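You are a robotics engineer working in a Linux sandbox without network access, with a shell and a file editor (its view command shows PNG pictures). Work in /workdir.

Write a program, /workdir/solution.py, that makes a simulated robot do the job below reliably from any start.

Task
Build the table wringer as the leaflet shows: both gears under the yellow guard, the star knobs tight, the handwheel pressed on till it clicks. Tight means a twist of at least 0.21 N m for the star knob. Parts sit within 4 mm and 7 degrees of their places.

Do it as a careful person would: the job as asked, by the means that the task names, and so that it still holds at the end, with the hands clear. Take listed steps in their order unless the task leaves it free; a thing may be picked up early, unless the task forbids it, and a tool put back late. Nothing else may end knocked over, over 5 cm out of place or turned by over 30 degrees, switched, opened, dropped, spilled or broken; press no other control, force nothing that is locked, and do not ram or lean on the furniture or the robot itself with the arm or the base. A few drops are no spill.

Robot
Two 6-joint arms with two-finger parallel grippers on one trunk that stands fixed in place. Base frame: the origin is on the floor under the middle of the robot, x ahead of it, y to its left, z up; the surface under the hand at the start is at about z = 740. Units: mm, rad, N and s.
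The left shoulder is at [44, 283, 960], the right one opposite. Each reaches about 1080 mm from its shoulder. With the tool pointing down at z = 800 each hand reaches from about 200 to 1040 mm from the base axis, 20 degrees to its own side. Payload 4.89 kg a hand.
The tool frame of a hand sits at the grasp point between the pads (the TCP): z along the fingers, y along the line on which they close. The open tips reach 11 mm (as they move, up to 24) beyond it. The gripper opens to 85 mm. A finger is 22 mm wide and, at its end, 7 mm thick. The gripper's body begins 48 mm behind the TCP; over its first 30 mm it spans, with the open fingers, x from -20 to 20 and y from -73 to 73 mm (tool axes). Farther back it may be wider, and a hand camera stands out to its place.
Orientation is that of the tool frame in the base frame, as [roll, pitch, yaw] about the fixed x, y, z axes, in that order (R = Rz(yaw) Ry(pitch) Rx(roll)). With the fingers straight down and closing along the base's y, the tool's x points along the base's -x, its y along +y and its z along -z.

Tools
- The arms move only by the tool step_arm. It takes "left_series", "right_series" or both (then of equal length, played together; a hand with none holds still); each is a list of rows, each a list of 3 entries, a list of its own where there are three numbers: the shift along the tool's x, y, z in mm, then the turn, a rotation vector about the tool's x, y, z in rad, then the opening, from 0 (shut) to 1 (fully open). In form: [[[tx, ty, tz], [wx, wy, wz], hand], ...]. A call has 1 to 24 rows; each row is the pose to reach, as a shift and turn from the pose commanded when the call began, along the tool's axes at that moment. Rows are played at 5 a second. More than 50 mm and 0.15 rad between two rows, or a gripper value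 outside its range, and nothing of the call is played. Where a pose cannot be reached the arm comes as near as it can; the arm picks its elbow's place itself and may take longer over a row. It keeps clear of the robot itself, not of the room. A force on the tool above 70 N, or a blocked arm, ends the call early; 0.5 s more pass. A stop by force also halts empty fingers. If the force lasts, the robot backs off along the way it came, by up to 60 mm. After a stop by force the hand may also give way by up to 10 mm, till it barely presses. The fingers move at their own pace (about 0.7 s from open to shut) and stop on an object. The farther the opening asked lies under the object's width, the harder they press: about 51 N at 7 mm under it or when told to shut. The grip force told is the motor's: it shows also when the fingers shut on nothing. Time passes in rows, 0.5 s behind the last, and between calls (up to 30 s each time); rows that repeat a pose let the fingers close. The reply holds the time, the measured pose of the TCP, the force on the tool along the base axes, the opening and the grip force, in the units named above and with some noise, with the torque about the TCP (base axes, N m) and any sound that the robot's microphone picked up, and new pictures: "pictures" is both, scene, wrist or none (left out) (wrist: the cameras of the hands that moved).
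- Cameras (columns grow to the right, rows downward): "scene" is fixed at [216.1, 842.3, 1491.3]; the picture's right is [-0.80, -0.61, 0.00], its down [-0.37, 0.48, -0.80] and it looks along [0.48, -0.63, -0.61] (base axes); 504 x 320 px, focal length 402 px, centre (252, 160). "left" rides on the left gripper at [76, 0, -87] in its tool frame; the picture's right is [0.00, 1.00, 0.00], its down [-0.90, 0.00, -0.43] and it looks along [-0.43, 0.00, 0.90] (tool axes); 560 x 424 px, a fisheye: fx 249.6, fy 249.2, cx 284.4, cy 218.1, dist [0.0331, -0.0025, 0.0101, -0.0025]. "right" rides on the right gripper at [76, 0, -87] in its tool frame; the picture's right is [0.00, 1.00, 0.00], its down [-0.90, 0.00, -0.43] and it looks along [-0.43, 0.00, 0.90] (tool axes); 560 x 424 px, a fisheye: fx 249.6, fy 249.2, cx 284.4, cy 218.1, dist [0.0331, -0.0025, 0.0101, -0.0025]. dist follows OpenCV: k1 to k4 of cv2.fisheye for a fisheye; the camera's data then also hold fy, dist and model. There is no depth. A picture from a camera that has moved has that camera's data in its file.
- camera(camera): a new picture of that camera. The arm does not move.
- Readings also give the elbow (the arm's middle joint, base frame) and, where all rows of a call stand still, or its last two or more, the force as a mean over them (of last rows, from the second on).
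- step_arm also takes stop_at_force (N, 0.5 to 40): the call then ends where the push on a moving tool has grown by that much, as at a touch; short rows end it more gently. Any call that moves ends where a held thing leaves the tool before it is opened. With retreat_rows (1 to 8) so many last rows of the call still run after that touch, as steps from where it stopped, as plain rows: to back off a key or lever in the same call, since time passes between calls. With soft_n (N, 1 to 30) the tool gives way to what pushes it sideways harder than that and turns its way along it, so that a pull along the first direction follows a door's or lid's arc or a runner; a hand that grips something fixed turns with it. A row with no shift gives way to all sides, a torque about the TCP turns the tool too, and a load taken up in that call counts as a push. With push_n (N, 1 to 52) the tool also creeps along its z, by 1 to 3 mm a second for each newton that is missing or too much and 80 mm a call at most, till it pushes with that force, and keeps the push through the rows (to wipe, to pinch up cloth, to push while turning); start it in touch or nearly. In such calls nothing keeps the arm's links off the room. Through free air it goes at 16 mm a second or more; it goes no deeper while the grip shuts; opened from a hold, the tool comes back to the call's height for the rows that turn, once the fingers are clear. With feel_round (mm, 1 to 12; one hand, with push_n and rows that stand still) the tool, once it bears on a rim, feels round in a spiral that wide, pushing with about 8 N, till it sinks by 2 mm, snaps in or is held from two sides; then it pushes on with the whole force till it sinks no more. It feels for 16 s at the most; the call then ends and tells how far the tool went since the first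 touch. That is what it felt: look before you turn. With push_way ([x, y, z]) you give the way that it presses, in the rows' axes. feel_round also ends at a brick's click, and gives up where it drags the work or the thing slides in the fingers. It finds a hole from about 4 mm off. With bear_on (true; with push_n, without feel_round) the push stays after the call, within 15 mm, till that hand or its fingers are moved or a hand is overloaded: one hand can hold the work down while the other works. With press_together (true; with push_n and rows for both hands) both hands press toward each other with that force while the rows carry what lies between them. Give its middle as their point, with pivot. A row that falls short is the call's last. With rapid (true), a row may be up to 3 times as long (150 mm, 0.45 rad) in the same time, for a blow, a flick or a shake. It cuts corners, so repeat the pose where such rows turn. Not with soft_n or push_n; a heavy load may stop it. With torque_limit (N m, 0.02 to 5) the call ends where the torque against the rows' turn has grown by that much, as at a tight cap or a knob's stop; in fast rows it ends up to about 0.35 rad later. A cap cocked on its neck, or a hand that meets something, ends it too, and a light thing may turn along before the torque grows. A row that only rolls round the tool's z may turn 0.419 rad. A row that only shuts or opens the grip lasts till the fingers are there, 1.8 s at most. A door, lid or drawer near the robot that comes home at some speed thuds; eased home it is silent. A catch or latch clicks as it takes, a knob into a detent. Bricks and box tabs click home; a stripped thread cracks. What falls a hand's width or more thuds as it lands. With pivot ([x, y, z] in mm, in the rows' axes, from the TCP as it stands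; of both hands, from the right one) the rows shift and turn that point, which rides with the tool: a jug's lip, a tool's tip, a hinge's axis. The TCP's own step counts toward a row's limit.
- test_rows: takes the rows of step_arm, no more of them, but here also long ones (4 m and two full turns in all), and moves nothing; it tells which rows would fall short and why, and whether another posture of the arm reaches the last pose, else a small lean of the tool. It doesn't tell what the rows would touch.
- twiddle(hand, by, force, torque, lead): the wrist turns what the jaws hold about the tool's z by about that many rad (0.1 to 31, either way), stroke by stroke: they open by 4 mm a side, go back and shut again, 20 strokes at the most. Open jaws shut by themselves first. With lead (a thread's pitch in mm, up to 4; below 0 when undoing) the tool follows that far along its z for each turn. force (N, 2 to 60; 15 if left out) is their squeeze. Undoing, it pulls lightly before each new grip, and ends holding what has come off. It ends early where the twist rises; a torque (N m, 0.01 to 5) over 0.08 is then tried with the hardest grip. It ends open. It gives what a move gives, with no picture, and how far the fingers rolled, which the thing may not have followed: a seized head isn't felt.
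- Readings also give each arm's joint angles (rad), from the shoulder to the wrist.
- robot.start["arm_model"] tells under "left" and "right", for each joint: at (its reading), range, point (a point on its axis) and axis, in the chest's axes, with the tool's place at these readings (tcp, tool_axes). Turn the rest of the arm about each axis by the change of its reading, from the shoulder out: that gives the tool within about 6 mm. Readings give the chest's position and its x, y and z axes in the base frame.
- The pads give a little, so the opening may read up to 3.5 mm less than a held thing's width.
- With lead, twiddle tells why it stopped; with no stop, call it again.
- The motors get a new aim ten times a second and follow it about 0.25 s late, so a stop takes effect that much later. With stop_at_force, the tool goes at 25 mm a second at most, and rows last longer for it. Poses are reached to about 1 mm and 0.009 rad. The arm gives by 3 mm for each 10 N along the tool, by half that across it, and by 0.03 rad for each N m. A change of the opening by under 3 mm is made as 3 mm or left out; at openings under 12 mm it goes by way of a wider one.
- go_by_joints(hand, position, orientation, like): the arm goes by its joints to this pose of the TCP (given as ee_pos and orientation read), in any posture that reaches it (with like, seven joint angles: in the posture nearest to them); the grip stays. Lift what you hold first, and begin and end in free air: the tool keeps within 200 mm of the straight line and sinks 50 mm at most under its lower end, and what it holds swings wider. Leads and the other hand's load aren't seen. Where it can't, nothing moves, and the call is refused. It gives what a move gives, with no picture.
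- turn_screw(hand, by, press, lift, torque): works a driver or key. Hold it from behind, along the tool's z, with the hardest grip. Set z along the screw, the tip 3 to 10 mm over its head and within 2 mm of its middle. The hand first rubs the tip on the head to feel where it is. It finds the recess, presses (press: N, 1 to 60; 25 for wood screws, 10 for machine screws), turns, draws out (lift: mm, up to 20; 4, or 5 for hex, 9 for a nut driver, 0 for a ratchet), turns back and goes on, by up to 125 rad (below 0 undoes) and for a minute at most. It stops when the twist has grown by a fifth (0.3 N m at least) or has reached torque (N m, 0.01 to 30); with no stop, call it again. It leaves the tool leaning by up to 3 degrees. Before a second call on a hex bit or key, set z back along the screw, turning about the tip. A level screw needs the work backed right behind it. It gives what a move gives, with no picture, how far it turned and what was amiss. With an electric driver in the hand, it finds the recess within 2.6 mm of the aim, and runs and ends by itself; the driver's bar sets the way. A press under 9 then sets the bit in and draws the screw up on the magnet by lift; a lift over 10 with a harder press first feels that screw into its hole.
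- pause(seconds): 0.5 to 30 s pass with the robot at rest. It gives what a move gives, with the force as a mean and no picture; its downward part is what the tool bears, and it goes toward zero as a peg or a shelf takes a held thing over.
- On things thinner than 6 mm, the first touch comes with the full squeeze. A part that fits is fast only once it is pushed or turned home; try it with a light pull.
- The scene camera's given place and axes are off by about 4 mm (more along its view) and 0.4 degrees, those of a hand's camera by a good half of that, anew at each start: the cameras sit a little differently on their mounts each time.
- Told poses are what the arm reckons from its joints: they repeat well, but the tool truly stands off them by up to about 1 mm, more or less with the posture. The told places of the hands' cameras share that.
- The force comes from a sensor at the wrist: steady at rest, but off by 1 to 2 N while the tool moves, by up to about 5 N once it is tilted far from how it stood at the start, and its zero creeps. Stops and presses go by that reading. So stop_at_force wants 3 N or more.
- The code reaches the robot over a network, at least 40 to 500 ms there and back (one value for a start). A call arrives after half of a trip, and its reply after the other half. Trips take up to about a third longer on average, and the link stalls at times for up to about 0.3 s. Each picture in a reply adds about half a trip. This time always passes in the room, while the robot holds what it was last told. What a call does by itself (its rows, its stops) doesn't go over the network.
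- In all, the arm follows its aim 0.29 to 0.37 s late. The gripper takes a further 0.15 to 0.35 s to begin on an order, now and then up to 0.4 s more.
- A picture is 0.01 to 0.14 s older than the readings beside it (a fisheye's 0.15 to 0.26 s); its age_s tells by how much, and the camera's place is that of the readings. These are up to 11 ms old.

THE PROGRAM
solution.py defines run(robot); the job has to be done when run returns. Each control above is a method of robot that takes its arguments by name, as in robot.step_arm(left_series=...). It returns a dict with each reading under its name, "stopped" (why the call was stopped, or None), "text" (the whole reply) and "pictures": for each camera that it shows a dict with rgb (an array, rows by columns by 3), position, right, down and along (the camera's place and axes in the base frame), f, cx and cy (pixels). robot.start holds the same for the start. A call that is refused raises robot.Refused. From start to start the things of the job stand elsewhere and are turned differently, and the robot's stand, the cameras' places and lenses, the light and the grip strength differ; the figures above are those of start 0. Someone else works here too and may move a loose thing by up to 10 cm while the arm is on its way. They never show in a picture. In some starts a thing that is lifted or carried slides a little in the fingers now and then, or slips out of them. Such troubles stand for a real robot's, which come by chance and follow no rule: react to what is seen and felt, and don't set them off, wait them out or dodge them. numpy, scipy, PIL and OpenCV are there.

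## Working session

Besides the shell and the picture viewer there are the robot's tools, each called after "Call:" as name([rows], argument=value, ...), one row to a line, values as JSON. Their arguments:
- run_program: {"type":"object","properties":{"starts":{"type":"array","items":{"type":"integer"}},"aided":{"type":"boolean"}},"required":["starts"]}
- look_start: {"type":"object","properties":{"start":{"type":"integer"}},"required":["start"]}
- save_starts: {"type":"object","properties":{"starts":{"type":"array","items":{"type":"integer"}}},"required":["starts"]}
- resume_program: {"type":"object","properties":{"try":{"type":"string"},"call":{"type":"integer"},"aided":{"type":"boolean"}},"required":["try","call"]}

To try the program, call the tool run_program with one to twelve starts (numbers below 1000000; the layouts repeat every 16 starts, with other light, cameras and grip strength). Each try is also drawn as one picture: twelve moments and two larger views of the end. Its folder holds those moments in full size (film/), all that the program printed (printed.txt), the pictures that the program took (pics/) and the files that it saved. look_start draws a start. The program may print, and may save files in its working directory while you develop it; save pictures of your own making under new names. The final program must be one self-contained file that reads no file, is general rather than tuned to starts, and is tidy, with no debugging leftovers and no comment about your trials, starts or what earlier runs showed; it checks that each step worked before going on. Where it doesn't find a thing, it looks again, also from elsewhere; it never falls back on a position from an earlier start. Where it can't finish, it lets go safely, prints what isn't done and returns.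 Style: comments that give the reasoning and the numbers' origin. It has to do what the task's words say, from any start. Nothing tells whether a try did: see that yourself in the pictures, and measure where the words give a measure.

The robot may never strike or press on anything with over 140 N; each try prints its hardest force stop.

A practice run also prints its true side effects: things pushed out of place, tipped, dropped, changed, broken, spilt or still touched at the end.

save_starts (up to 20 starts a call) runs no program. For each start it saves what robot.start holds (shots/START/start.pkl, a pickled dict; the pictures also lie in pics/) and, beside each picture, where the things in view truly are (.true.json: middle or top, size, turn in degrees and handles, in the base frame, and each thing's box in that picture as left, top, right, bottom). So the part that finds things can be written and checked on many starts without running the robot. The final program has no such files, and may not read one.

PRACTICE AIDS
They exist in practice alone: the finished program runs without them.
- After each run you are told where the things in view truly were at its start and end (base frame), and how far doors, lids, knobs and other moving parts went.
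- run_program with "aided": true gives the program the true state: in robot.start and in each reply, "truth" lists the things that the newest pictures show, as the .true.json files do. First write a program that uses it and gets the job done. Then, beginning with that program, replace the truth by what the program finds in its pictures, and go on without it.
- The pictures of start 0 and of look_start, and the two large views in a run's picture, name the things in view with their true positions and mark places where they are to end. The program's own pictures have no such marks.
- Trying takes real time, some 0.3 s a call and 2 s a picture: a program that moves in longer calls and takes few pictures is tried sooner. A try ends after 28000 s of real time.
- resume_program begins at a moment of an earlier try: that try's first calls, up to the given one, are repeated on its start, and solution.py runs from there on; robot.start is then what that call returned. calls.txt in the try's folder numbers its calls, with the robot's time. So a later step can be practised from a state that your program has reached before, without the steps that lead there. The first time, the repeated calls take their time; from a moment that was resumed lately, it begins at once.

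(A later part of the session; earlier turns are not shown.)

View /workdir/view/a.png

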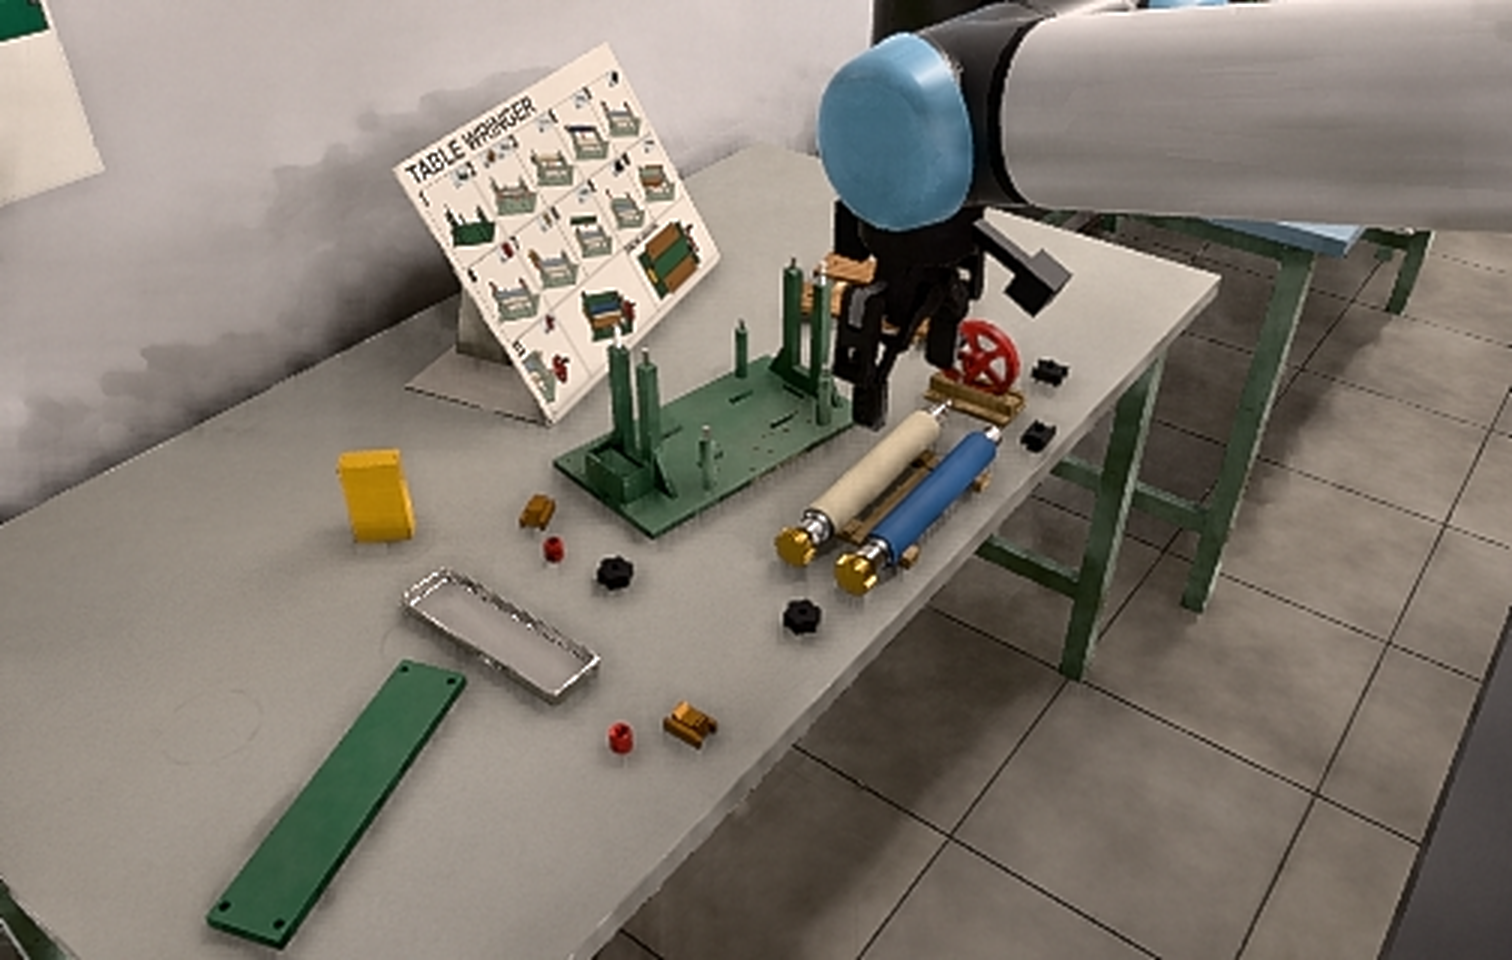

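View /workdir/view/b.png

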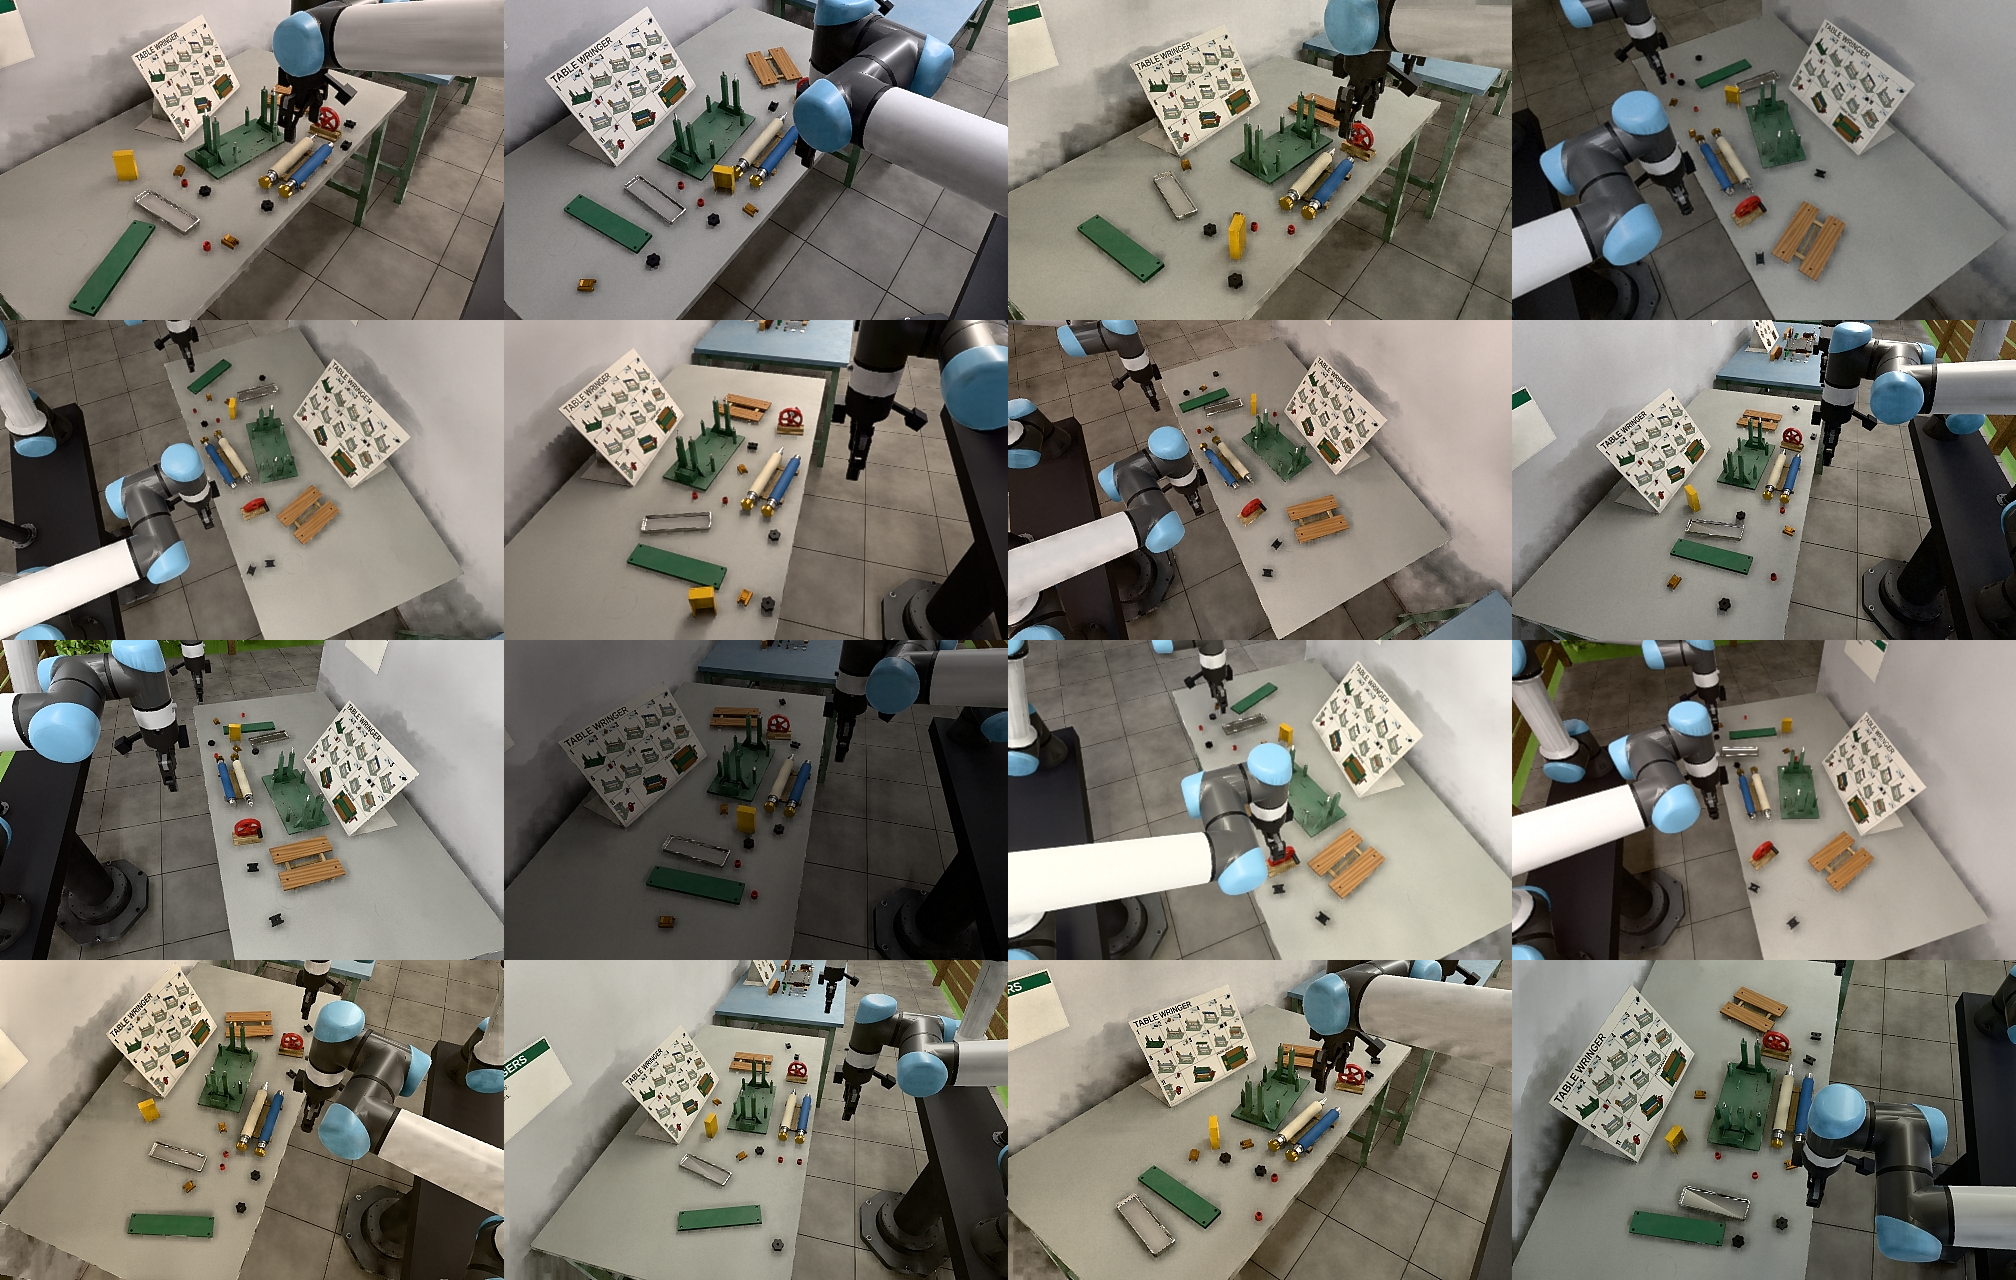

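```bash
cd /workdir; cat > dev/show2.py <<'E'
import json,pickle,glob,collections
D=collections.defaultdict(list)
for s in range(16):
    T={}
    for c in ['scene','left','right']:
        for t in json.load(open(f'shots/{s}/pics/000_{c}.true.json'))['things']:
            T[(t['name'],tuple(t['centre']))]=t
    for k in sorted(T):
        t=T[k]; D[t['name']].append(f"{s}:({t['centre'][0]:.0f},{t['centre'][1]:.0f},{t['yaw']:.0f})")
for k,v in D.items(): print(k,' '.join(v)); print()
E
python3 dev/show2.py
```

```text
black pressure block 0:(608,-162,-177) 0:(654,-281,-84) 1:(738,-425,-90) 1:(870,-148,-165) 2:(749,-344,-146) 2:(810,-477,-162) 3:(635,-380,153) 3:(958,-236,-141) 4:(630,-407,-43) 4:(701,-410,72) 5:(733,-419,34) 5:(846,-152,94) 6:(651,-454,-123) 6:(728,-377,114) 7:(619,-312,172) 7:(744,-562,48) 8:(743,-379,82) 8:(771,-551,99) 9:(694,-293,77) 9:(801,-624,-155) 10:(660,-362,77) 10:(740,-488,-152) 11:(615,-291,-131) 11:(708,-435,-69) 12:(667,-207,62) 12:(676,-475,50) 13:(723,-444,1) 13:(784,-543,-157) 14:(654,-382,-110) 14:(669,-490,-62) 15:(655,-298,90) 15:(664,-191,68)

blue roller 0:(637,19,1) 1:(731,23,5) 2:(652,1,5) 3:(662,-24,-1) 4:(663,42,10) 5:(704,21,-11) 6:(666,27,11) 7:(670,8,-2) 8:(722,15,2) 9:(646,-43,-6) 10:(641,-7,6) 11:(682,112,-1) 12:(670,31,3) 13:(632,7,-1) 14:(653,17,-4) 15:(657,11,0)

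bronze bearing block 0:(650,353,-89) 0:(936,238,-153) 1:(682,223,-94) 1:(858,614,127) 2:(775,238,34) 2:(1042,161,-121) 3:(653,348,-42) 3:(654,156,164) 4:(735,399,171) 4:(814,340,-141) 5:(725,402,169) 5:(850,-30,38) 6:(703,251,-155) 6:(774,523,114) 7:(636,258,-104) 7:(923,514,169) 8:(747,459,-167) 8:(806,223,28) 9:(867,100,18) 9:(891,490,100) 10:(753,509,-18) 10:(853,211,-15) 11:(652,627,95) 11:(942,339,108) 12:(823,107,35) 12:(835,344,152) 13:(829,245,141) 13:(1015,-16,-122) 14:(804,166,148) 14:(901,293,32) 15:(670,187,116) 15:(993,1,99)

cream roller 0:(701,6,1) 1:(796,14,5) 2:(717,-6,5) 3:(726,-39,-1) 4:(729,39,10) 5:(765,-4,-11) 6:(731,26,11) 7:(734,-8,-2) 8:(787,4,2) 9:(708,-64,-6) 10:(706,-14,6) 11:(746,97,-1) 12:(735,21,3) 13:(695,-7,-1) 14:(716,0,-4) 15:(721,-3,0)

drip pan 0:(845,375,0) 1:(911,349,-2) 2:(969,273,159) 3:(1007,275,177) 4:(961,342,177) 5:(969,232,18) 6:(817,352,-6) 7:(876,312,5) 8:(968,266,7) 9:(896,275,174) 10:(825,356,2) 11:(714,391,-14) 12:(917,264,3) 13:(938,333,-14) 14:(841,529,-11) 15:(862,337,-4)

feed board 0:(885,-272,13) 0:(906,-360,13) 1:(972,-367,-35) 1:(1024,-293,-35) 2:(892,-404,-3) 2:(896,-314,-3) 3:(773,-365,27) 3:(813,-445,27) 4:(896,-251,20) 4:(927,-335,20) 5:(943,-436,-9) 5:(957,-347,-9) 6:(908,-399,-9) 6:(922,-310,-9) 7:(901,-438,-3) 7:(905,-348,-3) 8:(911,-351,3) 8:(916,-441,3) 9:(971,-397,10) 9:(986,-486,10) 10:(880,-318,18) 10:(907,-404,18) 11:(934,-234,23) 11:(969,-317,23) 12:(904,-363,24) 12:(941,-446,24) 13:(937,-295,3) 13:(941,-385,3) 14:(896,-308,21) 14:(928,-392,21) 15:(875,-425,-21) 15:(908,-341,-21)

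red spring 0:(682,399,148) 0:(883,270,54) 1:(801,285,-180) 1:(884,274,158) 2:(648,188,-172) 2:(725,234,-38) 3:(709,497,7) 3:(716,262,-119) 4:(649,347,-118) 4:(733,256,53) 5:(862,120,-12) 5:(957,124,-35) 6:(655,257,24) 6:(1022,196,-163) 7:(649,433,-147) 7:(673,176,24) 8:(707,192,12) 8:(887,485,50) 9:(701,375,-154) 9:(768,292,-49) 10:(644,401,-52) 10:(737,239,-10) 11:(804,656,48) 11:(970,275,-127) 12:(762,245,62) 12:(769,199,-76) 13:(619,224,-4) 13:(687,231,-79) 14:(625,351,174) 14:(662,228,61) 15:(767,239,3) 15:(886,199,64)

star knob 0:(648,205,-12) 0:(814,261,115) 1:(737,307,77) 1:(778,480,-175) 2:(655,384,-43) 2:(800,310,77) 3:(725,435,-20) 3:(855,543,5) 4:(669,260,-27) 4:(1014,415,-14) 5:(668,408,-34) 5:(693,214,23) 6:(684,522,58) 6:(871,589,140) 7:(759,543,-58) 7:(809,237,-84) 8:(698,284,59) 8:(882,180,-120) 9:(680,147,-154) 9:(755,220,46) 10:(647,292,-94) 10:(712,447,143) 11:(621,532,-137) 11:(681,303,121) 12:(650,234,179) 12:(653,349,-50) 13:(641,531,71) 13:(769,209,135) 14:(707,231,-94) 14:(817,251,174) 15:(670,361,160) 15:(775,427,-10)

top bar 0:(814,554,109) 1:(956,475,6) 2:(935,474,0) 3:(908,398,2) 4:(781,526,26) 5:(915,360,-4) 6:(749,441,2) 7:(851,409,-2) 8:(894,372,-3) 9:(859,377,0) 10:(930,504,-156) 11:(812,514,-7) 12:(829,472,-161) 13:(828,489,-161) 14:(838,420,-1) 15:(943,421,2)

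wringer frame 0:(876,39,-100) 1:(947,87,-84) 2:(860,-75,85) 3:(923,6,-107) 4:(895,31,-99) 5:(989,-66,-99) 6:(928,6,-77) 7:(867,-55,87) 8:(960,-125,-85) 9:(855,-107,-94) 10:(879,-77,-78) 11:(907,82,-104) 12:(889,-110,-83) 13:(851,-24,-87) 14:(868,-65,98) 15:(848,12,-91)

yellow gear guard 0:(1034,342,-46) 1:(782,209,115) 2:(712,309,24) 3:(860,215,-137) 4:(809,265,151) 5:(804,453,109) 6:(943,267,-28) 7:(989,229,-128) 8:(811,286,-106) 9:(776,160,-91) 10:(939,195,-155) 11:(986,476,-106) 12:(1079,155,-42) 13:(972,160,-6) 14:(887,214,41) 15:(1008,185,160)
```

Call:
look_start(start=5)

```text
t: 0.0
left_ee_pos: [544.5, 247.6, 1077.6]
left_orientation: [3.141, 0.0, -3.141]
left_contact_force: [0.0, 0.0, 0.0]
left_moment: [0.0, 0.0, 0.0]
left_opening: 85.1
left_gripper_force: 0.0
left_joint angles: [0.079, 0.024, 0.0, 1.714, 1.737, 1.571, 0.079]
left_elbow: [69.8, 411.9, 1385.1]
right_ee_pos: [521.0, -206.4, 1073.4]
right_orientation: [3.141, 0.0, 3.141]
right_contact_force: [0.0, 0.0, 0.0]
right_moment: [0.0, 0.0, 0.0]
right_opening: 85.1
right_gripper_force: 0.1
right_joint angles: [0.168, 0.01, 0.0, 1.74, 1.751, 1.571, 0.166]
right_elbow: [63.1, -412.0, 1385.0]
chest position: [0.1, -0.0, 960.0]
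chest axes: [[1.0, -0.0004, 0.0], [0.0004, 1.0, 0.0], [0.0, 0.0, 1.0]]
pictures: runs/002_start5/pics/000_scene.png, runs/002_start5/pics/000_right.png, runs/002_start5/pics/000_left.png
```

View /workdir/runs/002_start5/pics/000_scene.png

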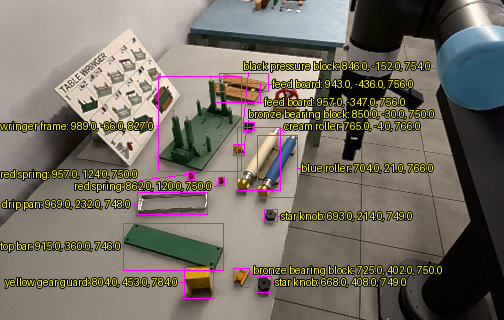

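```bash
cd /workdir; cat > dev/geo.py <<'E'
import numpy as np, json, cv2
from PIL import Image
def load(p):
    p=p[:-4] if p.endswith('.png') else p
    d=json.load(open(p+'.json'))
    d={k:(np.array(v,float) if isinstance(v,list) else v) for k,v in d.items()}
    d['rgb']=np.array(Image.open(p+'.png').convert('RGB'))
    return d
def axes(p):
    R=np.array([p['right'],p['down'],p['along']],float)
    u,s,v=np.linalg.svd(R); return u@v
def project(p,X):
    X=np.asarray(X,float); c=(X-p['position'])@axes(p).T
    if 'dist' in p:
        r=np.hypot(c[...,0],c[...,1])+1e-9; t=np.arctan2(r,c[...,2]); k=p['dist']; t2=t*t
        td=t*(1+t2*(k[0]+t2*(k[1]+t2*(k[2]+t2*k[3]))))
        return np.stack([p['cx']+p['f']*td*c[...,0]/r,p['cy']+p['fy']*td*c[...,1]/r],-1)
    return np.stack([p['cx']+p['f']*c[...,0]/c[...,2],p['cy']+p['f']*c[...,1]/c[...,2]],-1)
def ray(p,uv):
    uv=np.asarray(uv,float)
    x=(uv[...,0]-p['cx'])/p['f']; y=(uv[...,1]-p['cy'])/p.get('fy',p['f'])
    if 'dist' in p:
        td=np.hypot(x,y)+1e-12; t=td.copy(); k=p['dist']
        for _ in range(8):
            t2=t*t
            t=t-(t*(1+t2*(k[0]+t2*(k[1]+t2*(k[2]+t2*k[3]))))-td)/(1+t2*(3*k[0]+t2*(5*k[1]+t2*(7*k[2]+t2*9*k[3]))))
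        c=np.stack([np.sin(t)*x/td,np.sin(t)*y/td,np.cos(t)],-1)
    else:
        c=np.stack([x,y,np.ones_like(x)],-1); c/=np.linalg.norm(c,axis=-1,keepdims=True)
    return c@axes(p)
def hit(p,uv,z):
    d=ray(p,uv); return p['position']+d*((z-p['position'][2])/d[...,2])[...,None]
def plane_view(p,o,ex,ey,w,h,s,interp=cv2.INTER_CUBIC):
    "picture of the plane o+x*ex+y*ey, x in w range, y in h range, s px per mm"
    xs=np.arange(w[0],w[1],1/s); ys=np.arange(h[0],h[1],1/s)
    X=np.asarray(o,float)+xs[None,:,None]*np.asarray(ex,float)+ys[:,None,None]*np.asarray(ey,float)
    uv=project(p,X).astype(np.float32)
    return cv2.remap(p['rgb'],uv[...,0],uv[...,1],interp)
def tri(obs):
    A=np.zeros((3,3));b=np.zeros(3)
    for p,uv in obs:
        d=ray(p,uv);M=np.eye(3)-np.outer(d,d);A+=M;b+=M@p['position']
    return np.linalg.solve(A,b)
E
cat > dev/t1.py <<'E'
import sys; sys.path.insert(0,'dev')
from geo import *
from scipy.optimize import least_squares
p=load('shots/0/pics/000_scene.png')
uv=np.array([[552,427],[722,256],[608,42],[393,166]])/3
def model(q):
    x,y,yaw,w,h,t=q
    ex=np.array([np.sin(yaw),-np.cos(yaw),0]); n=np.array([np.cos(yaw),np.sin(yaw),0]); up=n*np.sin(t)+np.array([0,0,np.cos(t)])
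    o=np.array([x,y,743]); return np.array([o-ex*w/2,o+ex*w/2,o+ex*w/2+up*h,o-ex*w/2+up*h])
r=least_squares(lambda q:(project(p,model(q))-uv).ravel(),[1050,0,0,400,300,.5]); print(r.x,r.fun,model(r.x))
E
python3 dev/t1.py
```

```text
[ 1.09954082e+03 -9.59969758e+01  2.37901676e-01  4.36658594e+02
  3.09519711e+02  5.13738662e-01] [ 0.10436531 -0.40586021 -0.08628964  0.44433951  0.1122658  -0.52707311
 -0.12058235  0.46050671] [[1048.08848517  116.18299233  743.        ]
 [1150.99316231 -308.1769439   743.        ]
 [1298.8182966  -272.33025712 1012.56482771]
 [1195.91361946  152.02967911 1012.56482771]]
```

```bash
cd /workdir; cat > dev/xlib.py <<'E'
import numpy as np, time, pickle
from scipy.spatial.transform import Rotation as Rot
def Rz(a): return Rot.from_rotvec([0,0,a]).as_matrix()
def Ry(a): return Rot.from_rotvec([0,a,0]).as_matrix()
def Rx(a): return Rot.from_rotvec([a,0,0]).as_matrix()
DOWN=np.diag([-1.,1,-1])
class Arm:
    def __init__(s,robot,side):
        s.r=robot; s.side=side; s.read(robot.start); s.grip=min(1,s.open/85)
    def read(s,o):
        s.o=o; s.p=np.array(o[s.side+'_ee_pos']); s.R=Rot.from_euler('xyz',o[s.side+'_orientation']).as_matrix()
        s.f=np.array(o[s.side+'_contact_force']); s.m=np.array(o[s.side+'_moment']); s.open=o[s.side+'_opening']; s.q=o[s.side+'_joint angles']
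    def call(s,rows,**k):
        o=s.r.step_arm(**{s.side+'_series':rows},**k); s.read(o); return o
    def go(s,p,R=None,grip=None,step=45,astep=.14,hold=0,log=False,**k):
        p=np.array(p,float); R=s.R if R is None else R
        if grip is not None: s.grip=grip
        while True:
            d=s.R.T@(p-s.p); w=Rot.from_matrix(s.R.T@R).as_rotvec()
            n=int(max(1,np.ceil(np.linalg.norm(d)/step),np.ceil(np.linalg.norm(w)/astep)))
            m=min(n,24-hold)
            rows=[[(d*i/n).tolist(),(w*i/n).tolist(),s.grip] for i in range(1,m+1)]
            if m==n: rows+=[rows[-1]]*hold
            kk=dict(k)
            if m<n: kk.pop('pictures',None)
            o=s.call(rows,**kk)
            if log or o['stopped']: print(s.side,'go',p.round(1),'->',s.p,'aerr',np.round(Rot.from_matrix(s.R@R.T).as_rotvec(),4),'f',s.f,'m',s.m,'open',s.open,'stop',o['stopped'],'t',o['t'])
            if m==n or o['stopped']: return o
    def shut(s,g,**k):
        s.grip=g; o=s.call([[[0,0,0],[0,0,0],g]],**k); return o
    def pic(s):
        return s.r.camera(camera=s.side)['pictures'][s.side]
E
cat > dev/e1.py <<'E'
def run(robot):
    A=Arm(robot,'right')
    yaw,t=.2379,.5137
    n=np.array([np.cos(yaw),np.sin(yaw),0]); ex=np.array([np.sin(yaw),-np.cos(yaw),0]); up=n*np.sin(t)+np.array([0,0,np.cos(t)])
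    z=np.cross(up,ex); o=np.array([1099.5,-96,743])
    R=np.array([-up,np.cross(z,-up),z]).T
    print(R)
    A.go([800,-200,1100],R,log=True)
    first=True
    for v,us in [(230,[170,85,0,-85,-170]),(140,[-170,-85,0,85,170]),(60,[160,80,0,-80,-160])]:
        for u in us:
            p=o+ex*u+up*(v+66)-z*35
            r=A.go(p,R,log=True,hold=1)
            if first: print(r['text']); print(r.keys()); first=False
            A.pic()
E
cat dev/xlib.py dev/e1.py > solution.py
```

```text
(no output)
```

Call:
run_program(starts=[0])

```text
start 0: the program ran to its end; ended at 18 s after 31 calls; force stops 0; side effects: none; picture: runs/003_start0/film.png
truly, at the start (base frame, mm): wringer frame middle [876.0, 39.0, 827.0], turned -100.0 degrees; drip pan middle [845.0, 375.0, 748.0], turned 0.0 degrees; bronze bearing block middle [936.0, 238.0, 750.0], turned -153.0 degrees; black pressure block middle [608.0, -162.0, 754.0], turned -177.0 degrees; red spring middle [883.0, 270.0, 750.0], turned 54.0 degrees; bronze bearing block middle [650.0, 353.0, 750.0], turned -89.0 degrees; black pressure block middle [654.0, -281.0, 754.0], turned -84.0 degrees; red spring middle [682.0, 399.0, 750.0], turned 148.0 degrees; cream roller middle [701.0, 6.0, 766.0], turned 1.0 degrees; blue roller middle [637.0, 19.0, 766.0], turned 1.0 degrees; feed board middle [885.0, -272.0, 756.0], turned 13.0 degrees; feed board middle [906.0, -360.0, 756.0], turned 13.0 degrees; yellow gear guard middle [1034.0, 342.0, 784.0], turned -46.0 degrees; top bar middle [814.0, 554.0, 746.0], turned 109.0 degrees; star knob middle [648.0, 205.0, 749.0], turned -12.0 degrees; star knob middle [814.0, 261.0, 749.0], turned 115.0 degrees
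truly, at the end (base frame, mm): wringer frame middle [876.0, 39.0, 827.0], turned -100.0 degrees; drip pan middle [845.0, 375.0, 748.0], turned 0.0 degrees; bronze bearing block middle [936.0, 238.0, 750.0], turned -153.0 degrees; black pressure block middle [608.0, -162.0, 754.0], turned -177.0 degrees; red spring middle [883.0, 270.0, 750.0], turned 54.0 degrees; bronze bearing block middle [650.0, 353.0, 750.0], turned -89.0 degrees; black pressure block middle [654.0, -281.0, 754.0], turned -84.0 degrees; red spring middle [682.0, 399.0, 750.0], turned 148.0 degrees; cream roller middle [701.0, 6.0, 766.0], turned 1.0 degrees; blue roller middle [637.0, 19.0, 766.0], turned 1.0 degrees; feed board middle [885.0, -272.0, 756.0], turned 13.0 degrees; feed board middle [906.0, -360.0, 756.0], turned 13.0 degrees; yellow gear guard middle [1034.0, 342.0, 784.0], turned -46.0 degrees; top bar middle [814.0, 554.0, 746.0], turned 109.0 degrees; star knob middle [648.0, 205.0, 749.0], turned -12.0 degrees; star knob middle [814.0, 261.0, 749.0], turned 115.0 degrees
eft_elbow', 'right_ee_pos', 'right_orientation', 'right_contact_force', 'right_moment', 'right_opening', 'right_gripper_force', 'right_joint angles', 'right_elbow', 'right hand out of reach, approached as far as the arm can', "right joints allow a turn about the tool's z of", 'chest position', 'chest axes', 'pictures'])
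right go [1231.3 -151.5 1018. ] -> [1121.8 -224.2 1042.4] aerr [ 0.0017 -0.0036  0.0021] f [ 1.8  0.3 -0.2] m [-0.07  0.12  0.03] open 85.1 stop None t 6.0
right go [1211.2  -68.9 1018. ] -> [1121.6 -222.8 1041. ] aerr [ 0.0017 -0.0036  0.0021] f [ 1.9 -0.5 -0.4] m [0.   0.09 0.12] open 85.1 stop None t 6.9
right go [1191.2   13.7 1018. ] -> [1121.5 -220.7 1041.2] aerr [ 0.0007 -0.0038  0.0003] f [ 2.  -0.3 -0.5] m [0.   0.09 0.09] open 85.1 stop None t 7.8
right go [1171.2   96.3 1018. ] -> [1120.9 -216.8 1040.7] aerr [ 0.0007 -0.0038  0.0003] f [ 2.2 -0.4 -0.7] m [0.01 0.08 0.13] open 85.1 stop None t 8.7
right go [1128.2   85.9  939.6] -> [1119.7 -207.4 1037.8] aerr [ 0.0007 -0.0038  0.0003] f [ 1.5 -0.2 -0.4] m [-0.04  0.07  0.09] open 85.1 stop None t 9.6
right go [1148.2    3.3  939.6] -> [1118.6 -199.2 1033. ] aerr [ 0.0017 -0.0036  0.0021] f [ 1.7 -0.1 -0.4] m [-0.01  0.07  0.09] open 85.1 stop None t 10.5
right go [1168.3  -79.3  939.6] -> [1118.2 -196.9 1030.8] aerr [ 0.0017 -0.0036  0.0021] f [ 2.1 -0.2 -0.7] m [0.   0.08 0.13] open 85.1 stop None t 11.4
right go [1188.3 -161.9  939.6] -> [1118.6 -196.7 1028.3] aerr [ 0.0022 -0.0056  0.0031] f [ 2.   0.  -0.5] m [-0.02  0.12  0.06] open 85.1 stop None t 12.3
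right go [1208.3 -244.5  939.6] -> [1119.2 -197.5 1026.2] aerr [ 0.0022 -0.0056  0.0031] f [ 1.  -0.1 -0.6] m [-0.02  0.02  0.05] open 85.1 stop None t 13.3
right go [1167.8 -244.1  869.9] -> [1121.3 -201.2 1015.6] aerr [ 0.0014 -0.0068  0.0023] f [ 2.3  0.5 -0.4] m [-0.08  0.14  0.01] open 85.1 stop None t 14.2
right go [1148.9 -166.3  869.9] -> [1122.  -199.2 1005.2] aerr [ 0.0014 -0.0068  0.0023] f [ 1.5 -0.1 -0.7] m [-0.02  0.04  0.07] open 85.1 stop None t 15.1
right go [1130.   -88.6  869.9] -> [1121.3 -191.9  996.2] aerr [ 0.0014 -0.0068  0.0023] f [ 1.6  0.1 -1.4] m [ 0.02 -0.03  0.04] open 85.1 stop None t 16.0
right go [1111.2  -10.8  869.9] -> [1118.1 -173.6  982.8] aerr [ 0.0009 -0.0069  0.0013] f [ 2.   0.4 -0.6] m [-0.05  0.1   0.01] open 85.1 stop None t 16.9
right go [1092.3   66.9  869.9] -> [1113.8 -154.6  973.7] aerr [ 0.0009 -0.0069  0.0013] f [ 2.4 -0.1 -1.1] m [0.01 0.06 0.09] open 85.1 stop None t 17.8
```

```bash
cd /workdir; ls -R runs/003_start0 | head -70; head -60 runs/003_start0/printed.txt; cat runs/003_start0/calls.txt | head
```

```text
runs/003_start0:
calls.txt
film
film.png
pics
printed.txt
solution.py

runs/003_start0/film:
00_0s.png
01_0s.png
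02_5s.png
03_5s.png
04_5s.png
05_11s.png
06_11s.png
07_16s.png
08_16s.png
09_16s.png
10_18s.png
11_18s.png

runs/003_start0/pics:
000_left.json
000_left.png
000_right.json
000_right.png
000_scene.json
000_scene.png
004_right.json
004_right.png
006_right.json
006_right.png
008_right.json
008_right.png
010_right.json
010_right.png
012_right.json
012_right.png
014_right.json
014_right.png
017_right.json
017_right.png
019_right.json
019_right.png
021_right.json
021_right.png
023_right.json
023_right.png
025_right.json
025_right.png
027_right.json
027_right.png
030_right.json
030_right.png
032_right.json
032_right.png
034_right.json
034_right.png
[[-0.47756269 -0.23566229  0.84640248]
 [-0.11580517  0.97183501  0.2052459 ]
 [-0.87093228  0.         -0.49140305]]
right go [ 800. -200. 1100.] -> [ 799.7 -199.5 1100.2] aerr [-0.0008  0.004   0.    ] f [ 1.2 -0.1 -0.9] m [-0.02  0.    0.04] open 85.1 stop None t 2.2
right go [1251.3 -234.1 1018. ] -> [1121.8 -224.4 1042.9] aerr [ 0.0011 -0.0058  0.0002] f [ 1.8  0.  -0.4] m [-0.03  0.08  0.07] open 85.1 stop None t 5.0
t: 5.0
left_ee_pos: [554.8, 227.9, 1040.7]
left_orientation: [-3.141, 0.0, -3.142]
left_contact_force: [-0.2, -0.3, -0.3]
left_moment: [0.05, -0.02, 0.0]
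left_opening: 85.1
left_gripper_force: 0.0
left_joint angles: [0.115, 0.082, 0.0, 1.749, 1.831, 1.571, 0.115]
left_elbow: [94.0, 408.9, 1384.1]
right_ee_pos: [1121.8, -224.4, 1042.9]
right_orientation: [-3.141, 1.063, -2.903]
right_contact_force: [1.8, 0.0, -0.4]
right_moment: [-0.03, 0.08, 0.07]
right_opening: 85.1
right_gripper_force: 0.1
right_joint angles: [0.014, 1.398, 0.0, 0.068, 2.517, 1.374, -0.112]
right_elbow: [478.9, -407.9, 1033.1]
right hand out of reach, approached as far as the arm can: row 8 (row 8: joint 3 at its end (1 is at the shoulder); short by 7.0 mm and 0.0 rad)
right joints allow a turn about the tool's z of: [3.142, -2.793]
chest position: [-0.0, 0.1, 959.7]
chest axes: [[1.0, 0.0, 0.0001], [0.0, 1.0, 0.0], [-0.0001, 0.0, 1.0]]
dict_keys(['stopped', 'text', 't', 'left_ee_pos', 'left_orientation', 'left_contact_force', 'left_moment', 'left_opening', 'left_gripper_force', 'left_joint angles', 'left_elbow', 'right_ee_pos', 'right_orientation', 'right_contact_force', 'right_moment', 'right_opening', 'right_gripper_force', 'right_joint angles', 'right_elbow', 'right hand out of reach, approached as far as the arm can', "right joints allow a turn about the tool's z of", 'chest position', 'chest axes', 'pictures'])
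right go [1231.3 -151.5 1018. ] -> [1121.8 -224.2 1042.4] aerr [ 0.0017 -0.0036  0.0021] f [ 1.8  0.3 -0.2] m [-0.07  0.12  0.03] open 85.1 stop None t 6.0
right go [1211.2  -68.9 1018. ] -> [1121.6 -222.8 1041. ] aerr [ 0.0017 -0.0036  0.0021] f [ 1.9 -0.5 -0.4] m [0.   0.09 0.12] open 85.1 stop None t 6.9
right go [1191.2   13.7 1018. ] -> [1121.5 -220.7 1041.2] aerr [ 0.0007 -0.0038  0.0003] f [ 2.  -0.3 -0.5] m [0.   0.09 0.09] open 85.1 stop None t 7.8
right go [1171.2   96.3 1018. ] -> [1120.9 -216.8 1040.7] aerr [ 0.0007 -0.0038  0.0003] f [ 2.2 -0.4 -0.7] m [0.01 0.08 0.13] open 85.1 stop None t 8.7
right go [1128.2   85.9  939.6] -> [1119.7 -207.4 1037.8] aerr [ 0.0007 -0.0038  0.0003] f [ 1.5 -0.2 -0.4] m [-0.04  0.07  0.09] open 85.1 stop None t 9.6
right go [1148.2    3.3  939.6] -> [1118.6 -199.2 1033. ] aerr [ 0.0017 -0.0036  0.0021] f [ 1.7 -0.1 -0.4] m [-0.01  0.07  0.09] open 85.1 stop None t 10.5
right go [1168.3  -79.3  939.6] -> [1118.2 -196.9 1030.8] aerr [ 0.0017 -0.0036  0.0021] f [ 2.1 -0.2 -0.7] m [0.   0.08 0.13] open 85.1 stop None t 11.4
right go [1188.3 -161.9  939.6] -> [1118.6 -196.7 1028.3] aerr [ 0.0022 -0.0056  0.0031] f [ 2.   0.  -0.5] m [-0.02  0.12  0.06] open 85.1 stop None t 12.3
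right go [1208.3 -244.5  939.6] -> [1119.2 -197.5 1026.2] aerr [ 0.0022 -0.0056  0.0031] f [ 1.  -0.1 -0.6] m [-0.02  0.02  0.05] open 85.1 stop None t 13.3
right go [1167.8 -244.1  869.9] -> [1121.3 -201.2 1015.6] aerr [ 0.0014 -0.0068  0.0023] f [ 2.3  0.5 -0.4] m [-0.08  0.14  0.01] open 85.1 stop None t 14.2
right go [1148.9 -166.3  869.9] -> [1122.  -199.2 1005.2] aerr [ 0.0014 -0.0068  0.0023] f [ 1.5 -0.1 -0.7] m [-0.02  0.04  0.07] open 85.1 stop None t 15.1
right go [1130.   -88.6  869.9] -> [1121.3 -191.9  996.2] aerr [ 0.0014 -0.0068  0.0023] f [ 1.6  0.1 -1.4] m [ 0.02 -0.03  0.04] open 85.1 stop None t 16.0
right go [1111.2  -10.8  869.9] -> [1118.1 -173.6  982.8] aerr [ 0.0009 -0.0069  0.0013] f [ 2.   0.4 -0.6] m [-0.05  0.1   0.01] open 85.1 stop None t 16.9
right go [1092.3   66.9  869.9] -> [1113.8 -154.6  973.7] aerr [ 0.0009 -0.0069  0.0013] f [ 2.4 -0.1 -1.1] m [0.01 0.06 0.09] open 85.1 stop None t 17.8
1 2.2 s step_arm
2 5.0 s step_arm
3 5.1 s camera
4 6.0 s step_arm
5 6.0 s camera
6 6.9 s step_arm
7 6.9 s camera
8 7.8 s step_arm
9 7.8 s camera
10 8.7 s step_arm
```

View /workdir/runs/003_start0/film.png

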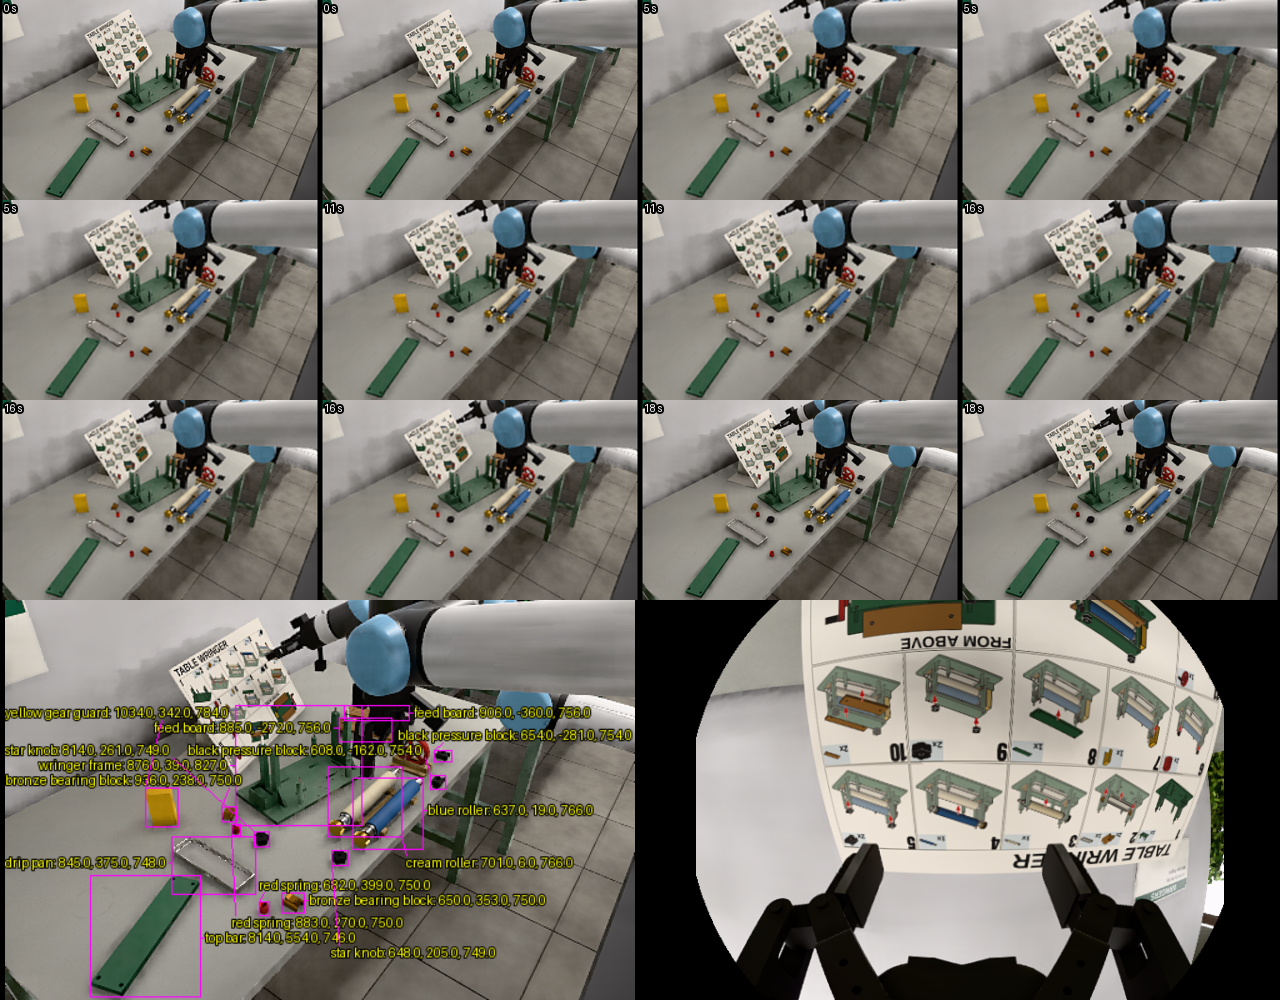

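```bash
cd /workdir; python3 -c "
from PIL import Image
W=Image.new('RGB',(504*4,320*4))
for i,s in enumerate([2,9,13,14]):
    W.paste(Image.open(f'shots/{s}/pics/000_scene.png').resize((1008,640),Image.LANCZOS),(1008*(i%2),640*(i//2)))
W.save('view/b.png')
"
```

```text
(no output)
```

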